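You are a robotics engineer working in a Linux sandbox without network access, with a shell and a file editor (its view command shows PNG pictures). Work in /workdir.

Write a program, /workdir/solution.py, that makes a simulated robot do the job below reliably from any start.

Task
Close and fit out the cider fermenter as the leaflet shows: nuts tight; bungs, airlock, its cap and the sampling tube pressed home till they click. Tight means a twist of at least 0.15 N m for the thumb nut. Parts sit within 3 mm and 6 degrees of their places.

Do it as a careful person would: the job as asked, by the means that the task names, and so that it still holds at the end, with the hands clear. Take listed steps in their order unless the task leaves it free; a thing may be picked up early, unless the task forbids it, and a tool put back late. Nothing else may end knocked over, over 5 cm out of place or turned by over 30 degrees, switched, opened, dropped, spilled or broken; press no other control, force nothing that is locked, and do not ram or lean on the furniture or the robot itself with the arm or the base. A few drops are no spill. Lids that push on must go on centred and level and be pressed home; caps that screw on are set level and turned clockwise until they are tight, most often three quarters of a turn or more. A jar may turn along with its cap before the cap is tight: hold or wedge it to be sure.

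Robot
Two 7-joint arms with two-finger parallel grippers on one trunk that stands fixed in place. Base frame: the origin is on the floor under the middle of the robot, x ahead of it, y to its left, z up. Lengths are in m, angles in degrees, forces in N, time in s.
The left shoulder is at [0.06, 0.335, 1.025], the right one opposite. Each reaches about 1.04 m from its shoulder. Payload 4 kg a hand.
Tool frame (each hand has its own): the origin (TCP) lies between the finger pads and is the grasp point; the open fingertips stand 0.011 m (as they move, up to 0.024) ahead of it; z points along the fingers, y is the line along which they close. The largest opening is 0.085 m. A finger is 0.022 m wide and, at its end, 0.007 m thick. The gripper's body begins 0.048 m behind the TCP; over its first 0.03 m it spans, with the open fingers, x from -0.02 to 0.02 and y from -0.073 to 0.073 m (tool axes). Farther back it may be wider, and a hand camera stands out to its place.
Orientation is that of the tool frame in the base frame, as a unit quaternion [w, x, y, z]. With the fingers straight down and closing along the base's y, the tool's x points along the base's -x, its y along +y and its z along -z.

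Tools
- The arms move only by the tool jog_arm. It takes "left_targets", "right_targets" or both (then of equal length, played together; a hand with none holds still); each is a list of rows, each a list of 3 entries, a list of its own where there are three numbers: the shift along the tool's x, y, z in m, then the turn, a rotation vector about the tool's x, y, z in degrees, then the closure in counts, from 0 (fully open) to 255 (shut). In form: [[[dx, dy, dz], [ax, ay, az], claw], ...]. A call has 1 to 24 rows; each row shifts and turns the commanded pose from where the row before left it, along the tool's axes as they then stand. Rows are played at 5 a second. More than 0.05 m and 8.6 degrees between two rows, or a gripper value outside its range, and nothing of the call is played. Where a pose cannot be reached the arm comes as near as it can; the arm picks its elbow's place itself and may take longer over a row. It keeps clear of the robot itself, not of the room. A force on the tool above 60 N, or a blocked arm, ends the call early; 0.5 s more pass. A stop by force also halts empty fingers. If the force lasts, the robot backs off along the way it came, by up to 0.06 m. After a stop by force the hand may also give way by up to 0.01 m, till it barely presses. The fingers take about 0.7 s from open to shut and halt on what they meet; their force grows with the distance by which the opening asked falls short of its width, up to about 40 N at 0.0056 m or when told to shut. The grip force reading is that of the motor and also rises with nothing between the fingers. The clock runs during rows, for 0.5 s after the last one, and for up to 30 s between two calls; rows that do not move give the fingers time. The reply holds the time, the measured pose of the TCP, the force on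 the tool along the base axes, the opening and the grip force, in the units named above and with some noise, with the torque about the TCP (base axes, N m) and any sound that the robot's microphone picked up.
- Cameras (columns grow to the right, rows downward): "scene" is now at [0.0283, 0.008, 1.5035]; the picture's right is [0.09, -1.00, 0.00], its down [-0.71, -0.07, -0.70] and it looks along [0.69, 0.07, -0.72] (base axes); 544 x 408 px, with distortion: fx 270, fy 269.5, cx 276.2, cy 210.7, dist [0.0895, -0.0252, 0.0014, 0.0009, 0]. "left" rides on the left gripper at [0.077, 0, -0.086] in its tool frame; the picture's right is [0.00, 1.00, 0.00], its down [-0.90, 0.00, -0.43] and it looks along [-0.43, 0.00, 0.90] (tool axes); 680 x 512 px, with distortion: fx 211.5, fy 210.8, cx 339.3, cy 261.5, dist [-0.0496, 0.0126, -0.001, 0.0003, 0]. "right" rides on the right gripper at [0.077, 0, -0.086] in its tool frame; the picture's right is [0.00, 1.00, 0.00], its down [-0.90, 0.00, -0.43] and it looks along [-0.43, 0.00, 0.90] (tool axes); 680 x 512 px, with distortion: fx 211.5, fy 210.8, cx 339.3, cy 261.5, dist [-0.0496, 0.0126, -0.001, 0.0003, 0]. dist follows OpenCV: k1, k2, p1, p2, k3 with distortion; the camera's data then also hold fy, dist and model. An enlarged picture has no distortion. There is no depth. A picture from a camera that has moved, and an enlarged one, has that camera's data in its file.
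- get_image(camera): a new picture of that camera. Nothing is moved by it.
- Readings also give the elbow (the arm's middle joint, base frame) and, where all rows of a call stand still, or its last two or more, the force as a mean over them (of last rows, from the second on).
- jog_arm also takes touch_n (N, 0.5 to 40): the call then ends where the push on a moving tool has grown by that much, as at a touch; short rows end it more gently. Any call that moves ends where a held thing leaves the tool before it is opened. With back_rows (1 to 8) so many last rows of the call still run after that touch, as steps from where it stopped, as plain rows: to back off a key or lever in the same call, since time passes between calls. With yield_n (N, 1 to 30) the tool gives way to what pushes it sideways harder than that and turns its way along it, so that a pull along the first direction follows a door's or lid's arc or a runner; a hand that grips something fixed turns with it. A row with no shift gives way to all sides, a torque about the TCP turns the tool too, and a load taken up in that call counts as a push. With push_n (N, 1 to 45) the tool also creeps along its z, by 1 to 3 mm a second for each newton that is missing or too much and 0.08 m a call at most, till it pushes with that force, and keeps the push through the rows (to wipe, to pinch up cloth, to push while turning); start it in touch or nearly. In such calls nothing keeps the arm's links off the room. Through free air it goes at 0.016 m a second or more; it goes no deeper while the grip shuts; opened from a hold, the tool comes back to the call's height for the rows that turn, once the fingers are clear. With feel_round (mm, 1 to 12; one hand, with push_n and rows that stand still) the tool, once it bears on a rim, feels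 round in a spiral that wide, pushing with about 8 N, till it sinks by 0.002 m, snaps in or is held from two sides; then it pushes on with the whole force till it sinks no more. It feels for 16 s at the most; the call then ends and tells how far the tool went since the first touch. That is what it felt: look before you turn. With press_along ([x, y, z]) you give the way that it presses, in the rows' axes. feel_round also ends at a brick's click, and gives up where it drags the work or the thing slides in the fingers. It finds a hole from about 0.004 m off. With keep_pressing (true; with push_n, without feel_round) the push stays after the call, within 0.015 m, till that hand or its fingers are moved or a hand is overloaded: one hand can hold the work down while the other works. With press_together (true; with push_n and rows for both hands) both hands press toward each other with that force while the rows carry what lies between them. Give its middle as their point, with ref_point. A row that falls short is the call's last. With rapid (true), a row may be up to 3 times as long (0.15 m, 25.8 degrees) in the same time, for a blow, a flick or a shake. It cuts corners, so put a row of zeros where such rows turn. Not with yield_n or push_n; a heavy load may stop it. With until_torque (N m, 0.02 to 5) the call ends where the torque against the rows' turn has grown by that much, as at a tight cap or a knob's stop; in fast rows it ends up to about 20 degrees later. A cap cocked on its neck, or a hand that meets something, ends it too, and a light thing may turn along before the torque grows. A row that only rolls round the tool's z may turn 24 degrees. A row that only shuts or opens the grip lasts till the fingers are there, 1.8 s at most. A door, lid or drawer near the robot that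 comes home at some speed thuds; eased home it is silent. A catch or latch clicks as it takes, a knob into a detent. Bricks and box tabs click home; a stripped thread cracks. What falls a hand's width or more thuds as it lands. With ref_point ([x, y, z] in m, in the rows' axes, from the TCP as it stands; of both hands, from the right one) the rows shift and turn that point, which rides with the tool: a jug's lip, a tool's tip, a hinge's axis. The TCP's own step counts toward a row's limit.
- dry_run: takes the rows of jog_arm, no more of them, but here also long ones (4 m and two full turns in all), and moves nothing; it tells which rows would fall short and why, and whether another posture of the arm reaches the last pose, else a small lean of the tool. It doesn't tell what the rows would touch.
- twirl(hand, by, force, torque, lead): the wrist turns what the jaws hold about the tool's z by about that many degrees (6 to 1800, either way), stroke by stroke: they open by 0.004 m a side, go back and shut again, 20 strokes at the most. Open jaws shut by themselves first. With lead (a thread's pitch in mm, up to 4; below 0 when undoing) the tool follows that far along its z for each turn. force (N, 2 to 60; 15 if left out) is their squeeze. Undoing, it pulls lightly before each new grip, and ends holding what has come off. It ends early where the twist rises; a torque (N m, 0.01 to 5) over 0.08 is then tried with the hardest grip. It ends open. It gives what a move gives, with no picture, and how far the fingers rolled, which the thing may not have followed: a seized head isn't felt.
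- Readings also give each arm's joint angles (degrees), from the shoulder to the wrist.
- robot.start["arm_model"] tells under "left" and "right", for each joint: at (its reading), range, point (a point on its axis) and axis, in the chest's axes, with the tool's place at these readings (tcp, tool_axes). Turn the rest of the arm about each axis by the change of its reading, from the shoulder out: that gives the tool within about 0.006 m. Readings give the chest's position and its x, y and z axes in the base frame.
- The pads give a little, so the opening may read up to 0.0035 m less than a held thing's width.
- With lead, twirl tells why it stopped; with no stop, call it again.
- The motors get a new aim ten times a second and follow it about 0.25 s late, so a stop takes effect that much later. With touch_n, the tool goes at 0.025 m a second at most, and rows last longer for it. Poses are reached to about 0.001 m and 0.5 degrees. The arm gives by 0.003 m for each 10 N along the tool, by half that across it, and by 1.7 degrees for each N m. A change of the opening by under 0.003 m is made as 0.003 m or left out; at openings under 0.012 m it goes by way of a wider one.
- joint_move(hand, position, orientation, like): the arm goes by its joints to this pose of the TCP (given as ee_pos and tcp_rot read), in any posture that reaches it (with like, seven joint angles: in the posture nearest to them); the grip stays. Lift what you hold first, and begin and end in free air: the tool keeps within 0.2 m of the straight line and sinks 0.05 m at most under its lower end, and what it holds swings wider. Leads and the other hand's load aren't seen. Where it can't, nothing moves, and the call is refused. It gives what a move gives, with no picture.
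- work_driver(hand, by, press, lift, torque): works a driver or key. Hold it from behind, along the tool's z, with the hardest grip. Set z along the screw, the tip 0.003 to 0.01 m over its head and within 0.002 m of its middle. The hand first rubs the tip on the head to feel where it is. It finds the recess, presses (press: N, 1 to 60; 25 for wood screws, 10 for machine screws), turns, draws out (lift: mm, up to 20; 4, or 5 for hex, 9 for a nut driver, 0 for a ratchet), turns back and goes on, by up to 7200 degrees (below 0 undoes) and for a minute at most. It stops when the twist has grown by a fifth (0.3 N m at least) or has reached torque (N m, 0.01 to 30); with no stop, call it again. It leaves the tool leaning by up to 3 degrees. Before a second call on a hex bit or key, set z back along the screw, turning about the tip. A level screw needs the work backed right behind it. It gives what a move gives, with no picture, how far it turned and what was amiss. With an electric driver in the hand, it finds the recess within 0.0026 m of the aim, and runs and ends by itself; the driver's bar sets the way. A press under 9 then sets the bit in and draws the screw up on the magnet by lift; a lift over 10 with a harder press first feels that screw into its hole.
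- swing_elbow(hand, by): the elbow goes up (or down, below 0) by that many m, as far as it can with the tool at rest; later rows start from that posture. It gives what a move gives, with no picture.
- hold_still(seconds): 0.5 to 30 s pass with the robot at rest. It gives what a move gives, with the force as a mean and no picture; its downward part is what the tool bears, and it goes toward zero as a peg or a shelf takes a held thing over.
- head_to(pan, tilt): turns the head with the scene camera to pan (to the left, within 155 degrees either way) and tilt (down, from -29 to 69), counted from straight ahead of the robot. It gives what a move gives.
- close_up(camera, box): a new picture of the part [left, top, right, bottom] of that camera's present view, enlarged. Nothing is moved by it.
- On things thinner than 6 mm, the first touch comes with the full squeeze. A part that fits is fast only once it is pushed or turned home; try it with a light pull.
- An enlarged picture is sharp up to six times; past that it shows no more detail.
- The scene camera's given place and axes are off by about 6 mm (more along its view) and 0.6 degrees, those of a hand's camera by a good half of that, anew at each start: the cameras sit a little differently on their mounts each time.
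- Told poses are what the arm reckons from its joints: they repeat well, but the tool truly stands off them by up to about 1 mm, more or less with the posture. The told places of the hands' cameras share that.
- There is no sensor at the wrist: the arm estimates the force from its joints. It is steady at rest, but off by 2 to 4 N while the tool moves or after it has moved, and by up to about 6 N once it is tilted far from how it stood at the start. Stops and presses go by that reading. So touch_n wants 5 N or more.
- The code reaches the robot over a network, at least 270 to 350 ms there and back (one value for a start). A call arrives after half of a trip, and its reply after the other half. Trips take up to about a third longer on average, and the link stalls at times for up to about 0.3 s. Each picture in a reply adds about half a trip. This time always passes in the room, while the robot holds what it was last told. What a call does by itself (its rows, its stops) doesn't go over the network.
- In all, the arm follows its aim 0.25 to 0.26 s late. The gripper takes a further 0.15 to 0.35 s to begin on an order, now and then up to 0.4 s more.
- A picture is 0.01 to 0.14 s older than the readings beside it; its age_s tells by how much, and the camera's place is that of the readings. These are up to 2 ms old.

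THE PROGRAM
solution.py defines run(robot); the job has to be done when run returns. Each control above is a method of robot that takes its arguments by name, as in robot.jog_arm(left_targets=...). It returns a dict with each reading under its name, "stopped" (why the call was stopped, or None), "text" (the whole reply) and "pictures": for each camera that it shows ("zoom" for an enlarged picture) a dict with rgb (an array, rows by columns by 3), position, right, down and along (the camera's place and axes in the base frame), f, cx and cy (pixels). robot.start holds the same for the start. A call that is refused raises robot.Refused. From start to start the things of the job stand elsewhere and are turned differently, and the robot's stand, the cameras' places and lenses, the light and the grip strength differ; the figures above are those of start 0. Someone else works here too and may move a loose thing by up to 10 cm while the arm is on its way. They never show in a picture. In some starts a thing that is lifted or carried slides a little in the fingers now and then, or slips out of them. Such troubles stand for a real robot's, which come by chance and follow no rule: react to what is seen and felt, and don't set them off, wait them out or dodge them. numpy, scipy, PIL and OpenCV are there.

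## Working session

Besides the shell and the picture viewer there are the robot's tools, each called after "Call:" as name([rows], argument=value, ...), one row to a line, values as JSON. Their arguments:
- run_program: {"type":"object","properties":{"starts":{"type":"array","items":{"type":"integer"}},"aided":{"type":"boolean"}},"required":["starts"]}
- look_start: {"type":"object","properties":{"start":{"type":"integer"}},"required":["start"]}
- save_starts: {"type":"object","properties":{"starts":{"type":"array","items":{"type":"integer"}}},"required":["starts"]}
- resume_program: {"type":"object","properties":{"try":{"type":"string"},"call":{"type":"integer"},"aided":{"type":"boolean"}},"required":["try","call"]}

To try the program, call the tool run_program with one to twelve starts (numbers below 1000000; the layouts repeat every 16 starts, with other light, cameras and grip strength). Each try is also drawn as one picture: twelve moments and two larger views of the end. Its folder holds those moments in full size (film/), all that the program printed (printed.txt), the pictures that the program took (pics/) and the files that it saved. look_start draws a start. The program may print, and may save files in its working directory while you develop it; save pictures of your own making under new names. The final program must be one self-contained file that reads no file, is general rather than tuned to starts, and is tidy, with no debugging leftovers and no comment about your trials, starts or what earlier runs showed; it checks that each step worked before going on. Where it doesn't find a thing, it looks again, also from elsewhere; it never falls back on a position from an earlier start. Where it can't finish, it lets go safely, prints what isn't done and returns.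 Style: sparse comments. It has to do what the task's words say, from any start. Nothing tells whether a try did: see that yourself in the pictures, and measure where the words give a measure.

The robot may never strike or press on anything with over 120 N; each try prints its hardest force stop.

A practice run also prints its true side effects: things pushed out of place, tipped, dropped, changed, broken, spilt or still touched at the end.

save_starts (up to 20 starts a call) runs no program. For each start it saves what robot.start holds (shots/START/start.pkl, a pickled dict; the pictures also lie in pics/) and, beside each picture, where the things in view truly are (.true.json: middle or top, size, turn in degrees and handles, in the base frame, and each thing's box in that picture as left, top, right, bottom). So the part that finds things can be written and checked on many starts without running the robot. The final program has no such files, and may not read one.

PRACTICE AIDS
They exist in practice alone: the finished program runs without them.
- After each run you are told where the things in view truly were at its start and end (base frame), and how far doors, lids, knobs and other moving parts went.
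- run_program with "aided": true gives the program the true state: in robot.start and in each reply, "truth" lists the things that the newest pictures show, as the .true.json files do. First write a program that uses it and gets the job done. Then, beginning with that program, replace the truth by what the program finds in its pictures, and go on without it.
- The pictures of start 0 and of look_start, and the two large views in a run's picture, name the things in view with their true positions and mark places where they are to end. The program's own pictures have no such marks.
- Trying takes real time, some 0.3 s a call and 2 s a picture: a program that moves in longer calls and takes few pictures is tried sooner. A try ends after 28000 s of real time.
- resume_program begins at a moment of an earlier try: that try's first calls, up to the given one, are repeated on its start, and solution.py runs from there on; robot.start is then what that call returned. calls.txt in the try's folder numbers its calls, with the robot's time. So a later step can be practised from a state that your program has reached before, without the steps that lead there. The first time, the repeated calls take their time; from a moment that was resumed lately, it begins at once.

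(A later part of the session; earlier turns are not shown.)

```bash
cd /workdir && cat src/i_eyes.py src/l_job.py
```

```text
# ---------------------------------------------------------------- knowing where things are

class Eyes(Mover):
    """Keeps track of the things on the table."""

    BOARDS = ("lid board", "airlock board")

    def __init__(self, robot):
        super().__init__(robot)
        self.shapes, self.fitted = make_shapes(), []
        self.posts = {name: Shape(*self.shapes[name].pieces[1:]) for name in self.BOARDS}
        self.table = 0.74

    def floor(self, P, margin=0.002):
        """The height of the table or of a board under these points."""
        level = np.full(P.shape[:-1], self.table)
        for name in self.BOARDS:
            if name in self.things:
                level[np.all(np.abs(apply(inv(self.things[name].T), P)[..., :2]) < BOARD_HALF + margin, -1)] = self.table + BOARD
        return level

    def supports(self, name):
        def on_table(P):
            return (P[:, 0] > 0.47) & (P[:, 0] < 1.05) & (np.abs(P[:, 1]) < 0.7)

        if name in self.BOARDS:
            return [(self.table, on_table)]
        if name == "lid":
            return [(self.table + level, on_table) for level in (0.022, 0.005)]
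        found = [(self.table, lambda P: on_table(P) & (self.floor(P, -0.015) == self.table)),
                 (self.table + BOARD, lambda P: self.floor(P, 0.015) > self.table)]
        jar = self.things["jar"].T[:3, 3]
        top = LID_LEVEL + PORT_TOP if "lid" in self.fitted else SEAT
        return found + [(self.table + top, lambda P: norm((P - jar)[:, :2]) < 0.09)] * (name not in self.BOARDS and bool(self.fitted))

    def screen(self, views, *without):
        """Tells the views what may hide the things that are looked for."""
        others = [(self.posts.get(name, t.shape), t.T) for name, t in self.things.items() if name not in without]
        for view in views:
            view.screens = view.hands + others

    def showing(self, views, shape, T, count=4):
        """The views that show most of a shape at that pose."""
        points = apply(T, shape.skin(0.004))
        points = points[::len(points) // 40 + 1]
        shares = np.array([view.shows(points).mean() for view in views])
        return [views[k] for k in np.argsort(-shares, kind="stable")[:count] if shares[k] > 0.25]

    def try_pose(self, name, T, views, reach=0.006, upright=False):
        shape = self.shapes[name]
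        views = self.showing(views, shape, T, 4 if shape.round else 6)
        if not views:
            return None
        T = home_in(shape, T, views, reach, not upright)
        ties = doubt(0.005, 1 if upright else 15, 0.1, T[:3, :3]) if shape.round else doubt(0.005, 2 if name == "lid" else 0.1, 3)
        fit = Fit(shape, T, views, ties, reaches=(2, 1.5, 1, 0.7))
        if name in ("bell", "airlock cap") and mouth_sign(views, shape, fit.T) < 0:
            fit = Fit(shape, fit.T @ pose(rot([1, 0, 0], 180.0), UP * shape.height), views, ties, reaches=(1, 0.7))
        scores = np.array([np.hstack(agreement(view, shape, fit.T[None], 0.002, True)[1:]) for view in views])
        fit.colour = scores[:, 0].sum() / max(scores[:, 1].sum(), 0.3)
        fit.merit = fit.share * colour_factor(fit.colour) * (0.85 if len(views) == 1 else 1) * (1.04 if upright else 1)
        return fit

    def is_free(self, name, fit):
        """A find has to rest on something, and be no other thing."""
        points = apply(fit.T, fit.shape.skin(0.004))
        if not -0.012 < points[:, 2].min() - self.table < (0.2 if self.fitted else 0.03):
            return False
        place = apply(fit.T, fit.shape.main.middle)
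        return all(norm(apply(t.T, t.shape.main.middle) - place) > 0.6 * min(t.shape.main.radius, fit.shape.main.radius) + 0.003
                   for other, t in self.things.items() if other not in (name, *self.BOARDS) and t.shape.round == fit.shape.round)

    def search(self, name, views):
        """Looks for a thing all over these views and notes it down if it is there."""
        shape, supports, best = self.shapes[name], self.supports(name), None
        self.things.pop(name, None)
        self.screen(views)
        places = [(self.showing(views, shape, pose(p=spot - shape.main.middle), 3), spot) for spot in spots(views, shape, supports, 8 if shape.round else 3)]
        places = [(len(near) / (len(near) + 1), guesses(near, shape, spot, supports)) for near, spot in places if near]
        for _, found in sorted(places, key=lambda p: -p[0] * max((merit for merit, _ in p[1]), default=0))[:4]:
            poses = distinct(shape, found, 3)
            if name in self.BOARDS:
                poses = [T @ pose(rot(UP, a)) for T in poses[:1] for a in (0, 90, 180, 270)]
            fits = [self.try_pose(name, T, views) for T in poses]
            if shape.round:
                standing = [f for f in found if abs(f[1][2, 2]) > 0.999 and f[0] > 0.6 * max(merit for merit, _ in found)]
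                fits += [self.try_pose(name, T, views, 0.004, True) for T in distinct(shape, standing, 2)]
            fits = [f for f in fits if f and f.merit > 0.33 and self.is_free(name, f)]
            if fits:
                top = max(f.merit for f in fits)
                fit = max((f for f in fits if f.merit > 0.75 * top), key=lambda f: (f.merit - 0.25) * np.mean(f.lengths))
                best = fit if best is None or fit.merit > best.merit else best
            if best and best.merit > 0.58:
                break
        if best:
            self.things[name] = Thing(name, shape, best.T)
        return best

    def map_clutter(self, views):
        """Notes where things lie that are no part of the job: low ones such as a cloth, and upright sheets."""
        self.screen(views)
        cell, images = 0.006, []
        for view in views:
            free = ~view.covered([(s, T) for s, T in view.screens if s.solid])
            known = np.max([view.like(colour) for colour in ("wood", "board", "orange")], 0)
            width = int(0.012 / view.pixel(view.on_level(view.size / 2, self.table))) | 1
            strange = cv2.blur((1 - known) * free, (width, width)) > 0.35
            paper = view.patches(ndimage.binary_opening(free & (view.like("white") > 0.5), iterations=2), self.table, 0.005)
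            images.append(np.dstack([strange & free, paper & free, free]).astype(np.float32))
        clouds = [np.zeros((0, 3))]
        for k, rise in enumerate(np.arange(0.004, 0.056, 0.008)):
            strange, paper, seen = np.moveaxis(sum(v.laid_flat(image, self.table + rise, cell) for v, image in zip(views, images)), -1, 0)
            labels, count = ndimage.label(ndimage.binary_opening((seen > 1) & (strange > 0.7 * seen), iterations=2))
            for mask in (labels == n + 1 for n in range(count)):
                sheet = paper[mask].sum() > 0.3 * seen[mask].sum()
                if mask.sum() * cell ** 2 > 0.003 and not (sheet and k):
                    mask = ndimage.binary_dilation(ndimage.binary_fill_holes(mask))
                    if rise < 0.05:
                        mask &= ~ndimage.binary_erosion(mask, iterations=1 if sheet else 3)
                    xy = MAP_CORNER + np.argwhere(mask) * cell
                    xy = xy[(xy[:, 0] > 0.56) & (np.abs(xy[:, 1]) < 0.62)]
                    clouds += [np.column_stack([xy, np.full(len(xy), self.table + z)]) for z in (np.arange(0.005, 0.36, 0.015) if sheet else [rise])]
        self.clutter = np.vstack(clouds)

    def find_jar(self):
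        shape = self.shapes["jar"]
        for camera, y in (("scene", 0.0), ("scene", 0.3), ("scene", -0.3), ("left", 0.1), ("right", -0.1)):
            view = self.picture(camera, [0.7, y, self.table + SEAT], 0.25)
            if view is None:
                continue
            bright = view.hues[view.hues[..., 2] > np.percentile(view.hues[..., 2], 40)]
            warmth = bright[:, 0] + bright[:, 1]
            view.white = self.whites[camera] = np.median(bright[warmth < np.percentile(warmth, 4)], 0)
            levels = [(self.table + dz, lambda P: P[:, 0] > 0.4) for dz in (0, -0.04, 0.04)]
            poses = [home_in(shape, T, [view], 0.008) for spot in spots([view], shape, levels[:1], 4)
                     for T in distinct(shape, guesses([view], shape, spot, levels), 2)]
            fits = [Fit(shape, T, [view], doubt(0.02, 0.7, 5), (6, 4, 3, 2), slack=10, search=0.015) for T in poses]
            if not fits:
                continue
            best = max(fits, key=lambda f: f.share)
            rough = view.T @ inv(best.poses[0]) @ best.T
            close = self.picture(camera, apply(rough, UP * SEAT), 0.12)
            starts = [rough @ pose(rot(UP, a)) for a in (0, -4, 4, -8, 8, 90, 180, 270)]
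            fit = max((Fit(shape, T, [close], doubt(0.02, 0.7, 5), (4, 3, 2, 1.2, 0.7), slack=10, search=0.02) for T in starts),
                      key=lambda f: f.share)
            if fit.share > 0.5:
                place = apply(close.T @ inv(fit.poses[0]) @ fit.T, UP * SEAT) - UP * SEAT
                self.things["jar"] = Thing("jar", shape, pose(rot(UP, azimuth(fit.T[:3, 0])), place))
                self.table = place[2]
                return
        raise Trouble("the jar was not found")

    def calibrate(self):
        """Finds the jar, the table and the seats of the hands' cameras from several views of the jar's top."""
        jar, views = self.things["jar"], []
        top = apply(jar.T, UP * SEAT)
        for hand in HANDS:
            for towards, slant, distance in ((10, 35, 0.27), (0, 5, 0.24), (-70, 35, 0.3)):
                self.look(hand, top, sight([towards * SIDE[hand]], [slant]), [distance, distance + 0.04], 0.09)
                views.append(self.picture(hand, top, 0.1))
        return self.seat_cameras(views)

    def seat_cameras(self, views):
        jar = self.things["jar"]
        for reach in (0.025, 0.012, 0.006):
            tries = [(dict(self.mounts), jar.T @ pose(rot(UP, a))) for a in (0, -3.5, 3.5)]
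            tries = [(Fit(jar.shape, T, views, doubt(0.015, 0.05, 3), (4, 3, 2, 1.5, 1, 0.7, 0.5, 0.5), mounts=mounts, search=reach), mounts)
                     for mounts, T in tries]
            fit, mounts = max(tries, key=lambda t: t[0].share)
            jar.T = fit.T
            if min(fit.shares) > 0.6:
                break
        if np.median(fit.shares) < 0.45:
            raise Trouble("the hands' cameras do not make out the jar")
        self.mounts, self.table = mounts, fit.T[2, 3]
        seat = apply(jar.T, 0.055 * heading(np.arange(0, 360, 10.0)) + UP * SEAT)
        for hand in HANDS:
            self.whites[hand] = np.median([sample(v.hues, v.project(seat)[None])[0] for v in fit.keep().views if v.camera == hand], (0, 1))
        return fit

    def sweep(self, x, y, radius=0.19, turn=0):
        """Two views of a patch of the table, from either side."""
        centre, views = np.array([x, y, self.table + 0.01]), []
        hand = self.free_hand(centre)
        sides = sorted((-65 + turn, 65 + turn), key=lambda a: -sight(a, 25) @ (centre - self.tool(hand)[:3, 3]))
        for towards in sides:
            lines = sight(towards + np.array([0, -25, 25, 0]), np.array([25, 25, 25, 35]))
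            try:
                self.look(hand, centre, lines, [2.1 * radius, 2.4 * radius], radius, np.array([0, 0.3, 0.3, 0.3]))
            except Trouble:
                continue
            views.append(self.picture(hand, centre, radius))
        return views

    def sweep_table(self, turn=0):
        patches = ((0.62, 0.14), (0.85, 0.14), (0.82, 0.42), (0.62, 0.44))
        return [view for side in (-1, 1) for x, y in patches for view in self.sweep(x, y * side, turn=turn)]

    def watch(self, hand, thing, slants, distances, spread, unlike=(), target=None):
        """A view of a thing from where little hides it, and from another side than some earlier views."""
        target = thing.middle if target is None else target
        towards, slant = (a.ravel() for a in np.meshgrid(np.arange(0, 360, 20.0), slants))
        lines, other, faults = sight(towards, slant), OTHER[hand], []
        screens = [(self.posts.get(t.name, t.shape), t.T) for t in self.things.values()
                   if t.name != thing.name and norm(t.middle - target) < t.shape.radius + 0.15]
        screens += [(Gripper(self.gap(other)), self.tool(other))] * bool(self.held[other])
        for line in lines:
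            eye = target - distances[0] * line
            P = apply(thing.T, thing.shape.sketch(apply(inv(thing.T), eye))[0][::2])
            hidden = np.any([shape.hides(apply(inv(T), P), apply(inv(T), eye)) for shape, T in screens] + [P[:, 0] < 0], 0)
            alike = max((abs(line @ unit(target - view.eye)) for view in unlike), default=0)
            against_trunk = angle(line * (1, 1, 0), -target * (1, 1, 0)) < 40 and target[0] < 0.65
            faults.append(3 * hidden.mean() + 12 * max(alike - 0.5, 0) ** 2 + 2 * against_trunk)
        self.look(hand, target, lines, distances, spread, np.array(faults))
        return self.picture(hand, target, spread)

    def free_hand(self, place):
        hand = "left" if place[1] > 0.02 else "right"
        return OTHER[hand] if self.held[hand] else hand

    def refresh(self, views, *without):
        """Makes sure that the loose things in these views are still where they were."""
        for name, thing in list(self.things.items()):
            if name not in (*without, *self.BOARDS, "jar", *self.fitted) and norm(thing.middle - views[0].on_level(views[0].size / 2, self.table)) < 0.3:
                self.screen(views, name)
                near = [v for v in views if v.shows(thing.points[::20]).mean() > 0.6]
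                fit = self.try_pose(name, thing.T, near, 0.003, abs(thing.T[2, 2]) > 0.999) if near else None
                if fit and fit.merit < 0.2:
                    self.find(name, thing.middle)

    def find(self, name, last=None):
        """Looks for a thing round its last place, and then all over the table."""
        if last is not None:
            for turn in (0, 40):
                views = self.sweep(*np.clip(last[:2], (0.58, -0.46), (0.88, 0.46)), 0.16, turn)
                if views and self.search(name, views):
                    return
        for turn in (30, -30):
            if self.search(name, self.sweep_table(turn)):
                return
        raise Trouble(f"the {name} was not found")

    def locate(self, name):
        """Takes a close look at a thing from two sides."""
        for _ in range(3):
            if name not in self.things:
                self.find(name)
            thing, views = self.things[name], []
            spread = thing.shape.radius + 0.035
            near = max(0.17, 2 * spread)
            for _ in range(2):
                views.append(self.watch(self.free_hand(thing.middle), thing, (20, 35, 50), [near, near + 0.04, near + 0.09], spread, views))
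            self.screen(views, name)
            before = self.try_pose(name, thing.T, views, 0.004, abs(thing.T[2, 2]) > 0.999)
            fit = self.search(name, views)
            rival = fit.merit * (1.02 if norm(self.things[name].middle - thing.middle) < 0.015 else 0.7) if fit else 0
            if before and before.merit > max(0.36, rival):
                fit, self.things[name] = before, Thing(name, thing.shape, before.T)
            if fit is None:
                self.find(name, thing.middle)
            elif norm(self.things[name].middle - thing.middle) < 0.025:
                self.refresh(views, name)
                return fit
        raise Trouble(f"the {name} could not be made out")


# ---------------------------------------------------------------- the job

class Job(Placer):
    def survey(self):
        for hand in HANDS:
            self.park(hand)
        self.find_jar()
        self.calibrate()
        views = self.sweep_table()
        for name in (*self.BOARDS, "lid", "seal ring", "red bung", "blue bung", "yellow bung", "airlock cap", "bell", *NUTS,
                     "sampling tube", "airlock body", "thermometer"):
            self.search(name, views)
        self.map_clutter(views)
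```

```bash
cd /workdir && cat src/j_hands.py src/k_place.py
```

```text
# ---------------------------------------------------------------- taking things

class Hands(Eyes):
    """Takes parts from where they lie and passes them from hand to hand."""

    def __init__(self, robot):
        super().__init__(robot)
        self.fittings, self.widths = make_fittings(), {}

    def home(self, name):
        fitting = self.fittings[name]
        return self.things[fitting.parent].T @ fitting.at

    def final_grips(self, name):
        """The grips by which a part can be put in its place, and their faults."""
        fitting = self.fittings[name]
        grips = Grips.on_bands(self.shapes[name], fitting.bands)
        grips = grips.only(grips.lowest() > fitting.keep)
        grips.cost += (angle(grips.G[:, :3, 2], -UP) / fitting.lean) ** 2
        return grips

    def at_home(self, hand, name, grips):
        thing, lift = Thing(name, self.shapes[name], shifted(self.home(name), UP * max(self.fittings[name].drop, 0.001))), UP * (self.fittings[name].entry + 0.03)
        return Site(self, hand, grips, thing, lift, lambda P: self.table, (name,))

    def at_rest(self, hand, name, grips):
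        thing = self.things[name]
        sunk = np.clip((thing.points[:, 2] - self.floor(thing.points, 0)).min(), -0.002, 0.002)
        return Site(self, hand, grips, thing, UP * (self.rise(name) + 0.02), lambda P: self.floor(P) + sunk, (name,))

    def rise(self, name):
        """How far a thing has to go straight up before it is free of what it stands in."""
        thing, others = self.things[name], self.obstacles(name)
        points = thing.points
        near = others[cKDTree(points[:, :2]).query(others[:, :2], distance_upper_bound=0.004)[0] < 1]
        near = near[near[:, 2] < points[:, 2].max()]
        return np.clip(near[:, 2].max(initial=0) - points[:, 2].min(), 0.004, 0.1) + 0.01

    def meeting(self, giver, name, G, width, offers):
        """How the other hand can take over a part held by the grip G: cost, grip, width, the part's pose, both postures."""
        taker, (grips, ranks) = OTHER[giver], offers
        cloud, found = apply(G, Gripper(width).skin()), []
        for cost, k, _ in ranks:
            hand, others = Gripper(grips.width[k] + 2 * PLAY, tip=fingertip(grips.width[k])), SPINS @ grips.G[k]
            tight = [hand.tightness(apply(inv(B), cloud), 1.2) for B in others]
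            found += [(cost + tight[s], others[s], grips.width[k]) for s in np.argsort(tight)[:2] if tight[s] < np.inf]
        best = (np.inf,)
        for cost, B, span in sorted(found, key=lambda f: f[0])[:6]:
            places = self.dice.uniform([0.56, -0.3, 0.12], [0.72, 0.3, 0.36], (1500, 3)) + UP * self.table
            T = pose(Rotation.random(len(places), random_state=self.dice).as_matrix(), places) @ inv(G)
            T = T[((T @ G)[:, 1, 2] * SIDE[giver] < 0.2) & ((T @ B)[:, 1, 2] * SIDE[taker] < 0.2)]
            (giving, a), (taking, b) = self.arms[giver].solve(T @ G), self.arms[taker].solve(T @ B)
            costs = cost + a + b + 3 * ((T @ G)[:, 2, 3] - self.table)
            rooms = {hand: self.room_for(hand, without=(name,), alone=True) for hand in HANDS}
            for k in np.argsort(costs)[:60]:
                if costs[k] < best[0]:
                    (P, r), (Q, s) = self.balls(giver, giving[k, None], fingers=False), self.balls(taker, taking[k, None], fingers=False)
                    room = min(rooms[giver](giving[k, None], 0.05), rooms[taker](taking[k, None], 0.05))
                    ends = apply(T[k], self.shapes[name].skin(0.004))
                    if room > 0.035 and (cdist(P[0], Q[0]) - r[:, None] - s).min() > 0.012 and cdist(ends[::9], self.obstacles(name)[::9]).min() > 0.035:
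                        best = (costs[k], B, span, T[k], giving[k], taking[k])
        return best

    def offers(self, hand, name):
        grips = self.final_grips(name)
        return grips, ranked(grips, [self.at_home(hand, name, grips)], tries=14, patience=14)

    def choose(self, name):
        """The hand, the grip, its width and the posture for taking a part, and whether it then has to change hands."""
        fitting, options = self.fittings[name], []
        grips = self.final_grips(name)
        for hand in HANDS:
            for cost, k, (rest, _) in ranked(grips, [self.at_rest(hand, name, grips), self.at_home(hand, name, grips)])[:1]:
                options.append((cost, hand, inv(self.things[name].T) @ rest[1], grips.width[k], rest[2], False))
        if min((o[0] for o in options), default=np.inf) > 7 and self.shapes[name].round:
            grips = Grips.on_bands(self.shapes[name], fitting.bands + fitting.spares)
            for hand in HANDS:
                ranks = ranked(grips, [self.at_rest(hand, name, grips)], tries=40, patience=40)
                offers, passed = ranks and self.offers(OTHER[hand], name), 0
                for cost, k, (rest,) in ranks:
                    G = inv(self.things[name].T) @ rest[1]
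                    more = self.meeting(hand, name, G, grips.width[k], offers)[0]
                    options.append((cost + 0.6 * more + 2, hand, G, grips.width[k], rest[2], True))
                    passed += more < np.inf
                    if passed > 1:
                        break
        best = min(options, key=lambda o: o[0], default=(np.inf,))
        if best[0] == np.inf:
            raise Trouble(f"no grip on the {name} is free and in reach")
        return best

    def stand_off(self, hand, poses, joints):
        """Travels to the first of these poses at which the arm has room, or else to the roomiest."""
        postures, cost = self.arms[hand].solve(poses, joints)
        room = self.room_for(hand, True)(postures)
        room[np.isinf(cost) | (np.abs(postures - joints).max(1) > 60)] = -1
        k = np.argmax(np.minimum(room, 0.018))
        if room[k] < -0.01:
            raise Trouble(f"the {hand} hand has no room to start from")
        self.travel(hand, poses[k], postures[k])

    def seize(self, hand, thing, G, width, joints):
        """Closes in on a thing under the hand's own camera and shuts the fingers on it."""
        name, shape = thing.name, thing.shape
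        self.open_to(hand, width + 2 * PLAY)
        self.stand_off(hand, np.array([backed(thing.T @ G, d) for d in (0.06, 0.08, 0.11, 0.14)]), joints)
        for back in (0.045, 0.03):
            self.settle(hand, backed(thing.T @ G, back))
            view = self.picture(hand, thing.points)
            self.screen([view], name)
            tilt = 0.5 if abs(thing.T[2, 2]) > 0.999 else 2
            ties = doubt((0.002, 0.002, 0.0006), 1)
            ties[3:, 3:] = doubt(1, tilt, 0.1 if shape.round else 1.5, thing.T[:3, :3])[3:, 3:]
            fits = [Fit(shape, shifted(thing.T, shift), [view], ties, slack=0.2) for shift in (0, best_shift(view, shape, thing.T, 0.004))]
            fit = max(fits, key=lambda f: f.share)
            if fit.share < 0.3 or agreement(view, shape, fit.T[None], 0.002, True)[1] < 0.1:
                self.slide(hand, backed(self.tool(hand), 0.03))
                raise Trouble(f"the {name} is not where it was")
            moved, thing.T = norm(apply(fit.T, G[:3, 3]) - apply(thing.T, G[:3, 3])), fit.T
            if moved < 0.002:
                break
        self.settle(hand, backed(thing.T @ G, 0.025))
        self.slide(hand, thing.T @ G, step=0.003, touch_n=7)
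        if norm(self.tool(hand)[:3, 3] - apply(thing.T, G[:3, 3])) > 0.003:
            self.slide(hand, backed(thing.T @ G, 0.06), step=0.02)
            raise Trouble(f"the fingers met something on their way to the {name}")
        self.open_to(hand, 0)
        self.held[hand], self.widths[hand] = Thing(name, shape, inv(G)), width
        if not self.holding(hand):
            self.let_go(hand)
            raise Trouble(f"the fingers missed the {name}")

    def holding(self, hand):
        return max(0.6 * self.widths[hand] - 0.002, 0.0008) < self.gap(hand) < self.widths[hand] + 0.003

    def let_go(self, hand, back=0.06):
        """Opens the fingers a little and draws them back the way they point."""
        self.open_to(hand, max(self.widths[hand], self.gap(hand)) + 2 * PLAY)
        self.held[hand] = None
        self.slide(hand, backed(self.tool(hand), back), step=0.015)

    def lift_out(self, hand, rise):
        """Lifts the load straight up, and then on by the roomiest way."""
        first = shifted(self.tool(hand), UP * rise)
        ways = np.vstack([UP, *[-sight(np.arange(0, 360, 45.0), np.full(8, slant)) for slant in (30, 60)]])
        poses = shifted(np.tile(first, (len(ways), 4, 1, 1)), ways[:, None] * np.linspace(0.015, 0.06, 4)[:, None])
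        joints, cost = self.arms[hand].solve(poses, self.joints(hand))
        room = np.where(np.isinf(cost), -0.05, self.room_for(hand)(joints)).reshape(-1, 4)
        best = np.argmax(np.minimum(room, 0.025) @ (4, 3, 2, 2) + 0.02 * ways[:, 2])
        reply = self.slide(hand, first, step=0.008)
        return reply if reply["stopped"] else self.slide(hand, poses[best, -1], step=0.015)

    def check_load(self, hand):
        if not self.holding(hand):
            raise Trouble(f"the {self.held[hand].name} slipped out of the fingers")

    def fetch(self, name):
        """Takes a part from where it lies; returns the hand that then holds it fit for its place."""
        self.locate(name)
        _, hand, G, width, joints, passing = self.choose(name)
        rise = self.rise(name)
        self.seize(hand, self.things[name], G, width, joints)
        del self.things[name]
        self.lift_out(hand, rise)
        self.check_load(hand)
        return self.pass_over(hand) if passing else hand

    def pass_over(self, giver):
        taker, load = OTHER[giver], self.held[giver]
        plan = self.meeting(giver, load.name, inv(load.T), self.widths[giver], self.offers(taker, load.name))
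        if plan[0] == np.inf:
            raise Trouble(f"the {load.name} cannot change hands")
        _, B, width, T, giving, taking = plan
        self.travel(giver, T @ inv(load.T), giving)
        self.check_load(giver)
        self.open_to(taker, MAX_GAP)
        thing, views = Thing(load.name, load.shape, self.tool(giver) @ load.T), []
        for _ in range(2):
            views.append(self.watch(taker, thing, (30, 60, 90), [0.2, 0.25], load.shape.radius + 0.02, views))
        thing.T = self.gauge(giver, views + [self.picture(giver, thing.points)]).T
        self.seize(taker, thing, B, width, taking)
        self.let_go(giver, 0.07)
        self.check_load(taker)
        return taker

    def gauge(self, hand, views, shift=0.0, known=False):
        """Finds how the load sits in the fingers."""
        load, tool, views = self.held[hand], self.tool(hand), [v for v in views if v]
        first = shifted(tool @ load.T, shift)
        self.screen(views, load.name)
        ties = doubt((0.002, 0.0008, 0.002), np.array([1.5, 8, 2]), None, tool[:3, :3]) * (12 if known else 1)
        starts = [first] if known else [first, home_in(load.shape, first, views, 0.003)]
        fits = [Fit(load.shape, T, views, ties, (2, 1.2, 0.7, 0.5, 0.4, 0.4), slack=0.3, count=250) for T in starts]
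        fit = max(fits, key=lambda f: f.share)
        load.T = inv(tool) @ fit.T
        return fit


# ---------------------------------------------------------------- putting things in their places

NUT_TORQUE = 0.25


class Placer(Hands):
    """Lines a held part up with its place, under both hands' cameras, and puts it in."""

    def register(self, views, *without):
        """Lines the views up with the jar and what is on it."""
        names = [n for n in ("jar", *self.fitted) if n not in without]
        first = self.things["jar"].T
        group = Group([(self.shapes[n], inv(first) @ self.things[n].T) for n in names])
        self.screen(views, *names)
        for view in views:
            view.screens += [(load.shape, self.tool(hand) @ load.T) for hand, load in self.held.items() if load]
        fit = Fit(group, first, views, doubt((0.001, 0.001, 0.0002), 0.03, 0.5), slack=3, count=400)
        fit.shifts = [T[:3, 3] - view.eye for T, view in zip(fit.poses, views)]
        for name in ("jar", *self.fitted):
            self.things[name].T = fit.T @ inv(first) @ self.things[name].T
        return fit.keep()

    def aim(self, hand, height):
        """The tool pose that puts the load so high above its place."""
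        load = self.held[hand]
        now, goal = self.aims[hand] @ load.T, shifted(self.home(load.name), UP * height)
        if load.shape.round:
            goal[:3, :3] = align(now[:3, 2], goal[:3, 2]) @ now[:3, :3]
        return goal @ inv(load.T)

    def height(self, hand):
        load = self.held[hand]
        return (self.tool(hand) @ load.T)[2, 3] - self.home(load.name)[2, 3]

    def bring(self, hand):
        """Carries the load to just above its place."""
        load = self.held[hand]
        grips = Grips(inv(load.T)[None], np.array([self.widths[hand]]), np.zeros(1), np.zeros(1, int))
        cost, tool, joints = self.at_home(hand, load.name, grips).best(0, 0.5)
        if cost == np.inf:
            raise Trouble(f"the {load.name} cannot be put in as it is held")
        over = shifted(tool, UP * (self.fittings[load.name].entry + 0.012))
        starts = np.array([shifted(backed(over, b), UP * h) for b, h in ((0, 0.03), (0.02, 0.02), (0.03, 0.04), (0.05, 0.06))])
        self.claims[hand] = list(self.arms[hand].solve(np.array([tool, over, backed(tool, 0.05)]), joints)[0])
        self.make_way(OTHER[hand])
        self.stand_off(hand, starts, joints)
        self.check_load(hand)
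        self.settle(hand, over)

    def make_way(self, hand):
        if self.room_for(hand)(self.joints(hand)[None])[0] < self.MARGIN:
            claims, self.claims[OTHER[hand]] = self.claims[OTHER[hand]], []
            self.park(hand)
            self.claims[OTHER[hand]] = claims

    def sights(self, hand, name, height):
        """The middle and the size of what has to be seen of a part at that height above its place."""
        shape, home = self.shapes[name], self.home(name)
        points = np.vstack([apply(shifted(home, UP * height), shape.skin(0.004)), apply(home, UP * self.fittings[name].entry)])
        middle = (points.min(0) + points.max(0)) / 2
        return middle, max(norm(points - middle).max() + 0.015, 0.04)

    def measure(self, hand, views, known=True):
        """Finds the load and its place in the same views; returns how far the load's estimate had to move."""
        self.check_load(hand)
        before, place = self.held[hand].T, self.register(views)
        fit = self.gauge(hand, views, 0 if known else place.shifts[0], known)
        self.note(self.held[hand].name, place, fit, inv(before) @ self.held[hand].T, views)
        if place.share < 0.3 or fit.share < 0.3:
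            self.held[hand].T = before
            raise Trouble(f"the {self.held[hand].name} and its place could not be made out")
        return inv(before) @ self.held[hand].T

    def line_up(self, hand):
        """Looks at the load and its place from several sides, till the one hangs right above the other."""
        load, watcher = self.held[hand], OTHER[hand]
        entry = self.fittings[load.name].entry
        target, spread = self.sights(hand, load.name, entry + 0.01)
        thing, near = Thing(load.name, load.shape, self.tool(hand) @ load.T), max(0.17, 2.1 * spread)
        self.open_to(watcher, MAX_GAP)
        views = [self.picture(hand, target, spread)]
        views.append(self.watch(watcher, thing, (40, 52, 64), [near, near + 0.05, near + 0.11], spread, views, target))
        for turn in range(4):
            change = self.measure(hand, views, turn > 0)
            self.settle(hand, self.aim(hand, entry + 0.005))
            if turn and norm(change[:2, 3]) < 0.0005 and norm(rotvec(change[:3, :3])) < 0.015:
                return
            views = [self.picture(h, target, spread) for h in (hand, watcher)]

    def glance(self, hand):
        target, spread = self.sights(hand, self.held[hand].name, self.height(hand))
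        return self.measure(hand, [self.picture(h, target, spread) for h in (hand, OTHER[hand])])

    def lower(self, hand, height, touch=6):
        """Lowers the load to that height, or till it bears on something."""
        return self.slide(hand, self.aim(hand, height), step=0.0015, touch_n=touch)

    def enter(self, hand):
        """Lowers the load into its place, as far as it goes without force."""
        name = self.held[hand].name
        fitting = self.fittings[name]
        for _ in range(4):
            self.line_up(hand)
            for _ in range(3):
                before = self.height(hand)
                self.lower(hand, fitting.drop or -0.001)
                if self.height(hand) < fitting.drop + fitting.rest + 0.001 or self.height(hand) > before - 0.001:
                    break
            self.glance(hand)
            now = inv(self.home(name)) @ self.tool(hand) @ self.held[hand].T
            print("   entered", name, now[:3, 3] * 1000, angle(now[:3, 2], UP))
            depth = fitting.entry - 0.0012 if fitting.pressed or name in NUTS else fitting.drop + 0.002
            if now[2, 3] < depth and norm(now[:2, 3]) < 0.002 and angle(now[:3, 2], UP) < 6:
                return
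            self.slide(hand, shifted(self.aims[hand], UP * (fitting.entry + 0.01 - now[2, 3])), step=0.005)
        raise Trouble(f"the {name} does not go in")

    def bear_down(self, hand, push, rows=10):
        along = self.tool(hand)[:3, :3].T @ -UP
        return self.play(hand, self.still(hand, rows), push_n=push, yield_n=2, press_along=along.tolist())

    def press(self, hand, room):
        """Pushes straight down, harder and harder, till something clicks or the tool has gone that far."""
        start = self.tool(hand)[2, 3]
        for push in (10, 15, 20, 25, 30, 35, 40, 45):
            for _ in range(4):
                before = self.tool(hand)[2, 3]
                reply = self.bear_down(hand, push)
                print("   press", push, self.force(hand), round((start - self.tool(hand)[2, 3]) * 1000, 1), round(room * 1000, 1), tail(reply))
                clicked = any(word in reply["text"] for word in ("snap", "click"))
                over = clicked or reply["stopped"] or start - self.tool(hand)[2, 3] > room
                if over or before - self.tool(hand)[2, 3] < 0.008:
                    break
            if over:
                break
        self.bear_down(hand, 1.5, 14)
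        print("   eased", self.force(hand), round((start - self.tool(hand)[2, 3]) * 1000, 1))
        return clicked

    def upright_grips(self, name):
        """Hand, pose and posture to hold a nut on its stud as upright as the arms reach."""
        place, found = self.things[name].T[:3, 3] + UP * (0.005 + fingertip(0.027)), []
        for hand in HANDS:
            arm = self.arms[hand]
            for lean in range(7):
                R = tool_axes(azimuth(place - arm.shoulder), float(lean)) @ rot(UP, np.arange(-90, 91, 30.0))
                joints, cost = arm.solve(pose(R, place))
                if arm.slack(backed(pose(R[0], place), 0.03)) > 0.004:
                    found.append((cost.min() + lean / 2, hand, pose(R[cost.argmin()], place), joints[cost.argmin()]))
        if min((f[0] for f in found), default=np.inf) == np.inf:
            raise Trouble(f"the {name} is out of reach")
        return min(found, key=lambda f: f[0])[1:]

    def screw(self, hand, name):
        """Turns a nut that sits on its stud till it is tight."""
        if hand is None or angle(self.tool(hand)[:3, 2], -UP) > 6:
            if hand:
                self.release(hand)
            hand, tool, joints = self.upright_grips(name)
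            self.seize(hand, self.things[name], inv(self.things[name].T) @ tool, 0.027, joints)
        self.release(hand, 0)
        self.claims[hand] = [self.joints(hand) * (1, 1, 1, 1, 1, 1, 0) + (0, 0, 0, 0, 0, 0, q) for q in range(-150, 151, 60)]
        self.make_way(OTHER[hand])
        for _ in range(6):
            reply = self.call("twirl", hand=hand, by=1800, force=20, torque=NUT_TORQUE, lead=1.0)
            self.aims[hand] = self.tool(hand)
            print("   twirl", tail(reply), self.tool(hand)[:3, 3], angle(self.tool(hand)[:3, 2], -UP))
            if "stopped" in reply["text"]:
                break
        self.claims[hand] = []
        self.let_go(hand, 0.035)
        return hand

    def release(self, hand, back=0.05):
        """Leaves the load where it is."""
        load = self.held[hand]
        self.things[load.name] = Thing(load.name, load.shape, self.tool(hand) @ load.T)
        if back:
            self.let_go(hand, back)
        self.held[hand], self.claims[hand] = None, []

    def inspect(self, name):
        """Looks how a part sits; returns its pose against its place, or None if it is not there."""
        shape, home = self.shapes[name], self.home(name)
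        target, spread = apply(home, UP * (shape.height + self.fittings[name].entry) / 2), max(shape.main.radius + 0.02, 0.04)
        views = [view for view in (self.picture(hand, target, spread) for hand in HANDS) if view]
        self.register(views, name)
        self.screen(views, name)
        home = self.home(name)
        ties = doubt(0.003, 3, 0.1 if shape.round else 1)
        fits = [Fit(shape, shifted(home, UP * z), views, ties, (2, 1.2, 0.7, 0.5, 0.4), slack=0.3, count=250) for z in (0, 0.003, 0.007)]
        fit = max(fits, key=lambda f: f.share)
        off = inv(home) @ fit.T
        print("   inspect", name, [v.n for v in views], np.round(fit.shares, 2), off[:3, 3] * 1000, round(angle(off[:3, 2], UP), 1))
        return off

    def install(self, name):
        fitting = self.fittings[name]
        hand = next((h for h in HANDS if self.held[h]), None) or self.fetch(name)
        print(name, hand, self.gap(hand), "lean", round(angle(self.tool(hand)[:3, 2], -UP)), self.state["time"])
        if not self.claims[hand]:
            self.bring(hand)
        self.enter(hand)
        if fitting.pressed:
            self.press(hand, self.height(hand) + 0.003)
        if name in NUTS:
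            self.screw(hand, name)
        else:
            self.release(hand)
        off = self.inspect(name)
        self.things[name].T = self.home(name) @ (pose(rot(UP, azimuth(off[:3, 0])), off[:3, 3] * (1, 1, 0)) if name == "lid" else np.eye(4))
        self.fitted.append(name)

    def note(self, *a):
        pass
```

```bash
cd /workdir && cat build.sh src/x_log.py src/x_dev.py src/x_t4.py off.py t_plan.py
```

```text
#!/bin/bash
# build.sh extra... : concatenates the sources into solution.py
cd /workdir/src; cat [a-m]_*.py "$@" > ../solution.py

import json, os, time
np.set_printoptions(precision=4, suppress=True, linewidth=200)
_call=Rig.call
def _logged(self,name,**kw):
    n=self.__dict__['ncall']=self.__dict__.get('ncall',0)+1
    try: r=_call(self,name,**kw)
    except self.robot.Refused as e:
        self.ncall-=1
        open('log.txt','a').write(f'REFUSED {name} {e}\n'); raise
    with open('log.txt','a') as f:
        h=kw.get('hand') or ('left' if 'left_targets' in kw else 'right' if 'right_targets' in kw else None)
        o={k:(np.round(v,3).tolist() if not isinstance(v,(str,bool)) else v) for k,v in kw.items() if not k.endswith('_targets') and k not in('hand','orientation')}
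        s=f'#{n} {name} {h or ""} {o}'
        if h and 'time' in r:
            s+=f" rows={len(kw.get(h+'_targets',[]))} t={r['time']} p={r[h+'_ee_pos']} q={np.round(r[h+'_joint angles']).astype(int).tolist()} F={r[h+'_wrist_force']} M={r[h+'_wrist_torque']} gap={r[h+'_finger_gap']} gf={r[h+'_grip_force']}"
            s+=' | '+' ; '.join(l for l in r['text'].split('\n') if not l.startswith(('left_','right_','time','chest','head pan','left joints','right joints','truth')))
        f.write(s+'\n')
    if 'truth' in r: self.truth=r['truth']
    return r
Rig.call=_logged
def save_view(name,v):
    cv2.imwrite(name+'.png',v.rgb[:,:,::-1])
    json.dump(dict(position=v.eye.tolist(),right=v.T[:3,0].tolist(),down=v.T[:3,1].tolist(),along=v.T[:3,2].tolist(),f=v.f,cx=v.centre[0],cy=v.centre[1],camera=v.camera,
       hands=[[float(2*(s.centres[0,1]-s.halves[0,1])),T.tolist()] for s,T in v.hands],white=None if v.white is None else list(map(float,v.white))),open(name+'.json','w'))

_pic=Rig.picture
def _saved(self,*a,**k):
    v=_pic(self,*a,**k)
    if v is not None:
        json.dump(dict(position=v.eye.tolist(),right=v.T[:3,0].tolist(),down=v.T[:3,1].tolist(),along=v.T[:3,2].tolist(),f=v.f,cx=v.centre[0],cy=v.centre[1],camera=v.camera,
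          hands=[[float(2*(s.centres[0,1]-s.halves[0,1])),T.tolist()] for s,T in v.hands],white=None if v.white is None else list(map(float,v.white))),open(f'p{self.ncall:04d}.json','w'))
        cv2.imwrite(f'p{self.ncall:04d}.png',v.rgb[:,:,::-1],[cv2.IMWRITE_PNG_COMPRESSION,1]); v.n=self.ncall
    return v
Rig.picture=_saved
_try=Eyes.try_pose
def _tried(self,name,T,views,*a,**k):
    f=_try(self,name,T,views,*a,**k)
    if f and getattr(self,'table_done',True) and len(views)<6: open('log.txt','a').write(f'   try {name} {[v.n for v in views]} at {apply(f.T,f.shape.middle).round(4)} tilt {angle(f.T[:3,2],UP):.0f} share {f.share:.2f} col {f.colour:.2f} merit {f.merit:.2f}\n')
    return f
Eyes.try_pose=_tried
import pickle
def _note(self,tag,place,fit,off,views):
    print(f"  p{[v.n for v in views]} {tag} t={self.state['time']} place {np.round(place.shares,2)} shifts {np.round(np.array(place.shifts)*1000,1).tolist()} part {np.round(fit.shares,2)} off {np.round(off[:3,3]*1000,2)} {np.round(np.degrees(rotvec(off[:3,:3])),1)}")
    names=['jar',*self.fitted]; jar=self.things['jar'].T
    for v in views:
        n=f"p{v.n:04d}"
        im=v.rgb[:,:,::-1].copy()
        keep=v.screens; v.screens=keep+[(fit.shape,fit.T)]
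        v.screens=v.hands+[(fit.shape,fit.T)]
        for u in outline(v,place.shape,place.T,400)[1]: cv2.circle(im,(int(u[0]*16),int(u[1]*16)),12,(255,255,0),-1,cv2.LINE_AA,4)
        v.screens=keep
        for u in outline(v,fit.shape,fit.T,250)[1]: cv2.circle(im,(int(u[0]*16),int(u[1]*16)),12,(255,0,255),-1,cv2.LINE_AA,4)
        cv2.imwrite(n+'_o.jpg',im)
Job.note=_note
def checkpoint(g,tag):
    d={k:v for k,v in g.__dict__.items() if k not in('robot','shapes','posts','fittings','arms','things','held')}
    d['things']={n:t.T for n,t in g.things.items()}; d['held']={h:t and (t.name,t.T) for h,t in g.held.items()}
    d['start0']=g.start0
    json.dump(dict(t=g.state['time'],**{h:list(g.state[h+'_ee_pos']) for h in HANDS}),open(f'ck_{g.ncall}.txt','w'))
    d['state']={k:v for k,v in d['state'].items() if k!='pictures'}
    pickle.dump(d,open(f'ck_{g.ncall}.pkl','wb')); print(f'== checkpoint {tag}: call {g.ncall} t={g.state["time"]} cpu={time.process_time():.0f}',flush=True)
def restore(robot):
    if robot.start['time']==0:
        g=Job(robot); g.start0=robot.start; return g,False
    import glob
    best=None
    for f in sorted(glob.glob('/workdir/runs/*/ck_*.pkl'),key=os.path.getmtime,reverse=True):
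        m=f[:-3]+'txt'
        k=json.load(open(m)) if os.path.exists(m) else None
        if k and all(norm(np.array(k[h])-robot.start[h+'_ee_pos'])<0.0008 for h in HANDS) and abs(k['t']-robot.start['time'])<3: best=f; break
    d=pickle.load(open(best,'rb')); now=robot.start
    class R: start=d['start0']
    g=Job(R); g.robot=robot; th,he=d.pop('things'),d.pop('held'); g.__dict__.update(d); g.state=now
    if 'aims' not in d: g.aims={h:g.tool(h) for h in HANDS}
    g.things={n:Thing(n,g.shapes[n],T) for n,T in th.items()}; g.held={h:t and Thing(t[0],g.shapes[t[0]],t[1]) for h,t in he.items()}
    print('resumed',best,now['time'],d['state']['time'])
    return g,True
def show_truth(g,*names):
    r=g.call('get_image',camera='scene')
    for t in r.get('truth',[]):
        if any(n in t['name'] for n in names): print('   truth',t['name'],t['centre'],t.get('yaw'),t.get('tilt'))

def tail(r): return ' ; '.join(l for l in r['text'].split('\n') if not l.startswith(('left_','right_','time','chest','head pan','left joints','right joints','truth')))
def run(robot):
    g,res=restore(robot)
    try: main(g,res)
    except Exception:
        checkpoint(g,'crash'); import traceback; print(''.join(traceback.format_exc().splitlines(True)[3:]).replace('  File "solution.py", ','').translate({94:None,126:None}))
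def main(g,res):
    if not res: g.survey(); checkpoint(g,'survey')
    for name in g.fittings:
        if name in g.fitted or name in SKIP: continue
        g.install(name)
        tn={'lid':'fermenter lid','first nut':'nut','second nut':'nut'}.get(name,name)
        show_truth(g,tn); print('   home',apply(g.things[name].T,g.shapes[name].middle))
        checkpoint(g,name)
    for h in HANDS: g.park(h)
SKIP=()
import glob,json,pickle,sys,time
for f in sorted(glob.glob('/workdir/src/[a-m]_*.py')): exec(compile(open(f).read(),f,'exec'))
exec(open('/workdir/dev.py').read())
np.set_printoptions(precision=4,suppress=True,linewidth=200)
RUNS={s%16:f'runs/00{7 if s<40 else 8}_start{s}/' for s in range(32,48)}; RUNS[16]='runs/008_start53/'
NM={'cider fermenter':'jar','fermenter lid':'lid','airlock bell':'bell'}
def ldview(f,white=None):
    p=loadpic(f); c=p['camera']
    return View(c,p,np.eye(4),[(Gripper(g,h!=c),np.array(T)) for h,(g,T) in zip(HANDS,p['hands'])],p.get('white') if white is None else white)
class Mock:
    class Refused(Exception): pass
    def __init__(s,n): s.start=pickle.load(open(f'/workdir/shots/{n%16}/start.pkl','rb'))
def truth(s): return json.load(open(f'/workdir/sv/s{5 if s==16 else s}_truth.json'))
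def survey(s):
    d=RUNS[s]; st=pickle.load(open(d+'state.pkl','rb'))
    g=Hands(Mock(5 if s==16 else s)); g.things['jar']=Thing('jar',g.shapes['jar'],st['jar2']); g.table=st['jar2'][2,3]
    V=[ldview(d+f'v{k:02d}') for k in range(st['first'],st['n'])]
    for v in V:
        v.T=v.T@inv(st['mounts'][v.camera])@st['mounts2'][v.camera]; v.white=st['whites2'][v.camera]
    return g,V
def against(s,name,T,shape):
    tn={v:k for k,v in NM.items()}.get(name,name); tn='thumb nut' if name in NUTS else tn
    c=[t for t in truth(s) if t['name']==tn]
    if not c: return 'no truth'
    mid=apply(T,shape.middle); t=min(c,key=lambda t:norm(mid-t['centre']))
    e=(mid-t['centre'])*1000; tilt=angle(T[:3,2],UP)
    bad=norm(e)>4 or abs(tilt-t['tilt'])>10
    return f"err {e.round(1)} tilt {tilt:.0f}/{t['tilt']}"+('' if shape.round else f" yaw {azimuth(T[:3,0]):.0f}/{t['yaw']}")+('  <<<<<<<<' if bad else '')
def known(s,g):
    for n,T in pickle.load(open(f'/tmp/th{s}.pkl','rb')).items(): g.things[n]=Thing(n,g.shapes[n],T)

def load_ck(f):
    d=pickle.load(open(f,'rb'))
    class R:
        start=d['start0']
        class Refused(Exception): pass
    g=Job(R); th,he=d.pop('things'),d.pop('held'); g.__dict__.update(d)
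    g.things={n:Thing(n,g.shapes[n],T) for n,T in th.items()}; g.held={h:t and Thing(t[0],g.shapes[t[0]],t[1]) for h,t in he.items()}
    return g
exec(open('off.py').read())
for s in map(int,sys.argv[1:]):
    g,V=survey(s); known(s,g); g.map_clutter(V); out=[]; t0=time.process_time()
    if 'sampling tube' not in g.things: g.things['sampling tube']=Thing('sampling tube',g.shapes['sampling tube'],g.things['airlock board'].T@pose(p=[-0.095,0,0.01]))
    for name in g.fittings:
        t=time.process_time()
        try:
            c,hand,G,w,q,ho=g.choose(name); T=g.things[name].T@G
            th=angle(G[:3,2],-UP)*(1 if G[2,0]>0 else -1)
            out.append(f"{name.split()[0][:3]+name.split()[-1][:4]} {hand[0]} c{c:.1f} th{th:.0f}"+(' HO' if ho else '')+(f' {time.process_time()-t:.0f}s' if time.process_time()-t>3 else ''))
        except Trouble as e: out.append(name+' FAIL<<<<')
        g.things[name].T=g.home(name)
    print(s,' | '.join(out),f'{time.process_time()-t0:.0f}s',flush=True)
```

```bash
cd /workdir && ls runs | tail -8; grep -h "heard" runs/021_start0/log.txt | cut -c1-600 | head -4; echo; grep -h "twirl" runs/018_start0/log.txt | cut -d'|' -f2 | cut -c1-500; echo; cat runs/*/log.txt | cut -d'|' -f2- -s | sed 's/[-0-9.]\+/N/g' | sort | uniq -c | sort -rn | head -30 | cut -c1-330; cat src/x_t5.py src/x_t6.py; df -h /workdir | tail -1; du -sh runs
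```

```text
014_start0
015_start0
016_start0
017_start0
018_start0
019_start0
020_start0
021_start0
#261 jog_arm left {'push_n': 25, 'yield_n': 2, 'press_along': [-0.275, 0.005, 0.961]} rows=10 t=895.8 p=[0.7395, 0.0573, 0.9403] q=[16, 54, -16, 45, 14, 66, -2] F=[-0.1, 1.4, 24.0] M=[-0.22, 0.11, -0.06] gap=0.0279 gf=40.0 | heard: snap
#300 jog_arm left {'push_n': 30, 'yield_n': 2, 'press_along': [-0.115, -0.003, 0.993]} rows=10 t=966.9 p=[0.7004, 0.0907, 0.942] q=[14, 54, -17, 43, 14, 78, -1] F=[-1.6, 1.1, 30.1] M=[-0.27, -0.14, -0.16] gap=0.0265 gf=39.7 | heard: snap
#341 jog_arm left {'push_n': 30, 'yield_n': 2, 'press_along': [-0.202, 0.009, 0.979]} rows=10 t=1042.6 p=[0.6919, 0.0371, 0.9423] q=[20, 51, -14, 49, 13, 69, -7] F=[-0.4, 0.2, 29.5] M=[-0.17, 0.03, -0.08] gap=0.0228 gf=40.0 | heard: snap
#384 jog_arm left {'push_n': 20, 'yield_n': 2, 'press_along': [0.59, 0.002, 0.807]} rows=10 t=1135.5 p=[0.736, 0.0477, 0.9573] q=[31, 57, -17, 45, 51, 75, 94] F=[-1.4, -1.5, 19.9] M=[0.18, -0.19, 0.02] gap=0.032 gf=39.8 | heard: snap

 fingers rolled: 890.0 ; strokes: 6
 fingers rolled: 720.0 ; strokes: 5
 fingers rolled: 592.0 ; strokes: 6 ; stopped: the twist at the wrist rose to the torque asked for
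 fingers rolled: 880.0 ; strokes: 6
 fingers rolled: 720.0 ; strokes: 5
 fingers rolled: 553.0 ; strokes: 6 ; stopped: the twist at the wrist rose to the torque asked for

   1328  
     20  stopped in row N (left hand): the force on the tool changed by as much as was asked; the commanded pose now lies on the row's line, as far along as the tool got
      8  heard: snap
      7  stops so far: N
      7  stopped in row N (right hand): the force on the tool changed by as much as was asked; the commanded pose now lies on the row's line, as far along as the tool got
      6  fingers rolled: N ; strokes: N
      3  fingers rolled: N ; strokes: N ; stopped: the twist at the wrist rose to the torque asked for
      2  stops so far: N ; stopped in row N (right hand): the arm was blocked (hand on the other arm); the commanded pose is now the measured one
      2  stops so far: N ; stopped in row N (left hand): the arm was blocked (hand on something outside); the commanded pose is now the measured one
      1  stops so far: N ; stopped in row N (left hand): the arm was blocked; the commanded pose is now the measured one
def main(g,res):
    for name in NUTS:
        if name in g.fitted: continue
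        g.install(name); show_truth(g,'nut','cider fermenter'); checkpoint(g,name)
    hand=g.fetch('red bung'); g.bring(hand); g.line_up(hand); checkpoint(g,'lined')
def main(g,res):
    hand='left' if g.held['left'] else 'right'
    g.lower(hand,-0.001); rest=g.force(hand); print(g.height(hand),rest)
    def rep(tag,r): print(tag,g.state['time'],g.tool(hand)[:3,3],round(g.height(hand)*1000,1),g.force(hand)-rest,g.state[hand+'_wrist_torque'],round(angle(g.tool(hand)[:3,2],-UP),1),tail(r))
    for push in (10,15,20,25,30):
        r=g.play(hand,g.still(hand,10),push_n=push,yield_n=2,press_along=(g.tool(hand)[:3,:3].T@-UP).tolist())
        rep(push,r)
        if 'snap' in r['text']: break
    g.glance(hand)
    rep('still',g.play(hand,g.still(hand,3)))
    A=g.aims[hand].copy()
    for d in ([0,0,-5],[0,0,-10],[-3,0,-10],[-3,3,-10],[0,0,-10],[0,0,0]):
        g.slide(hand,shifted(A,np.array(d)/1000),step=0.002); rep(d,g.play(hand,g.still(hand,3)))
    show_truth(g,'red bung')
/dev/vda        252G  2.8G   79G   4% /
1.2G	runs
```

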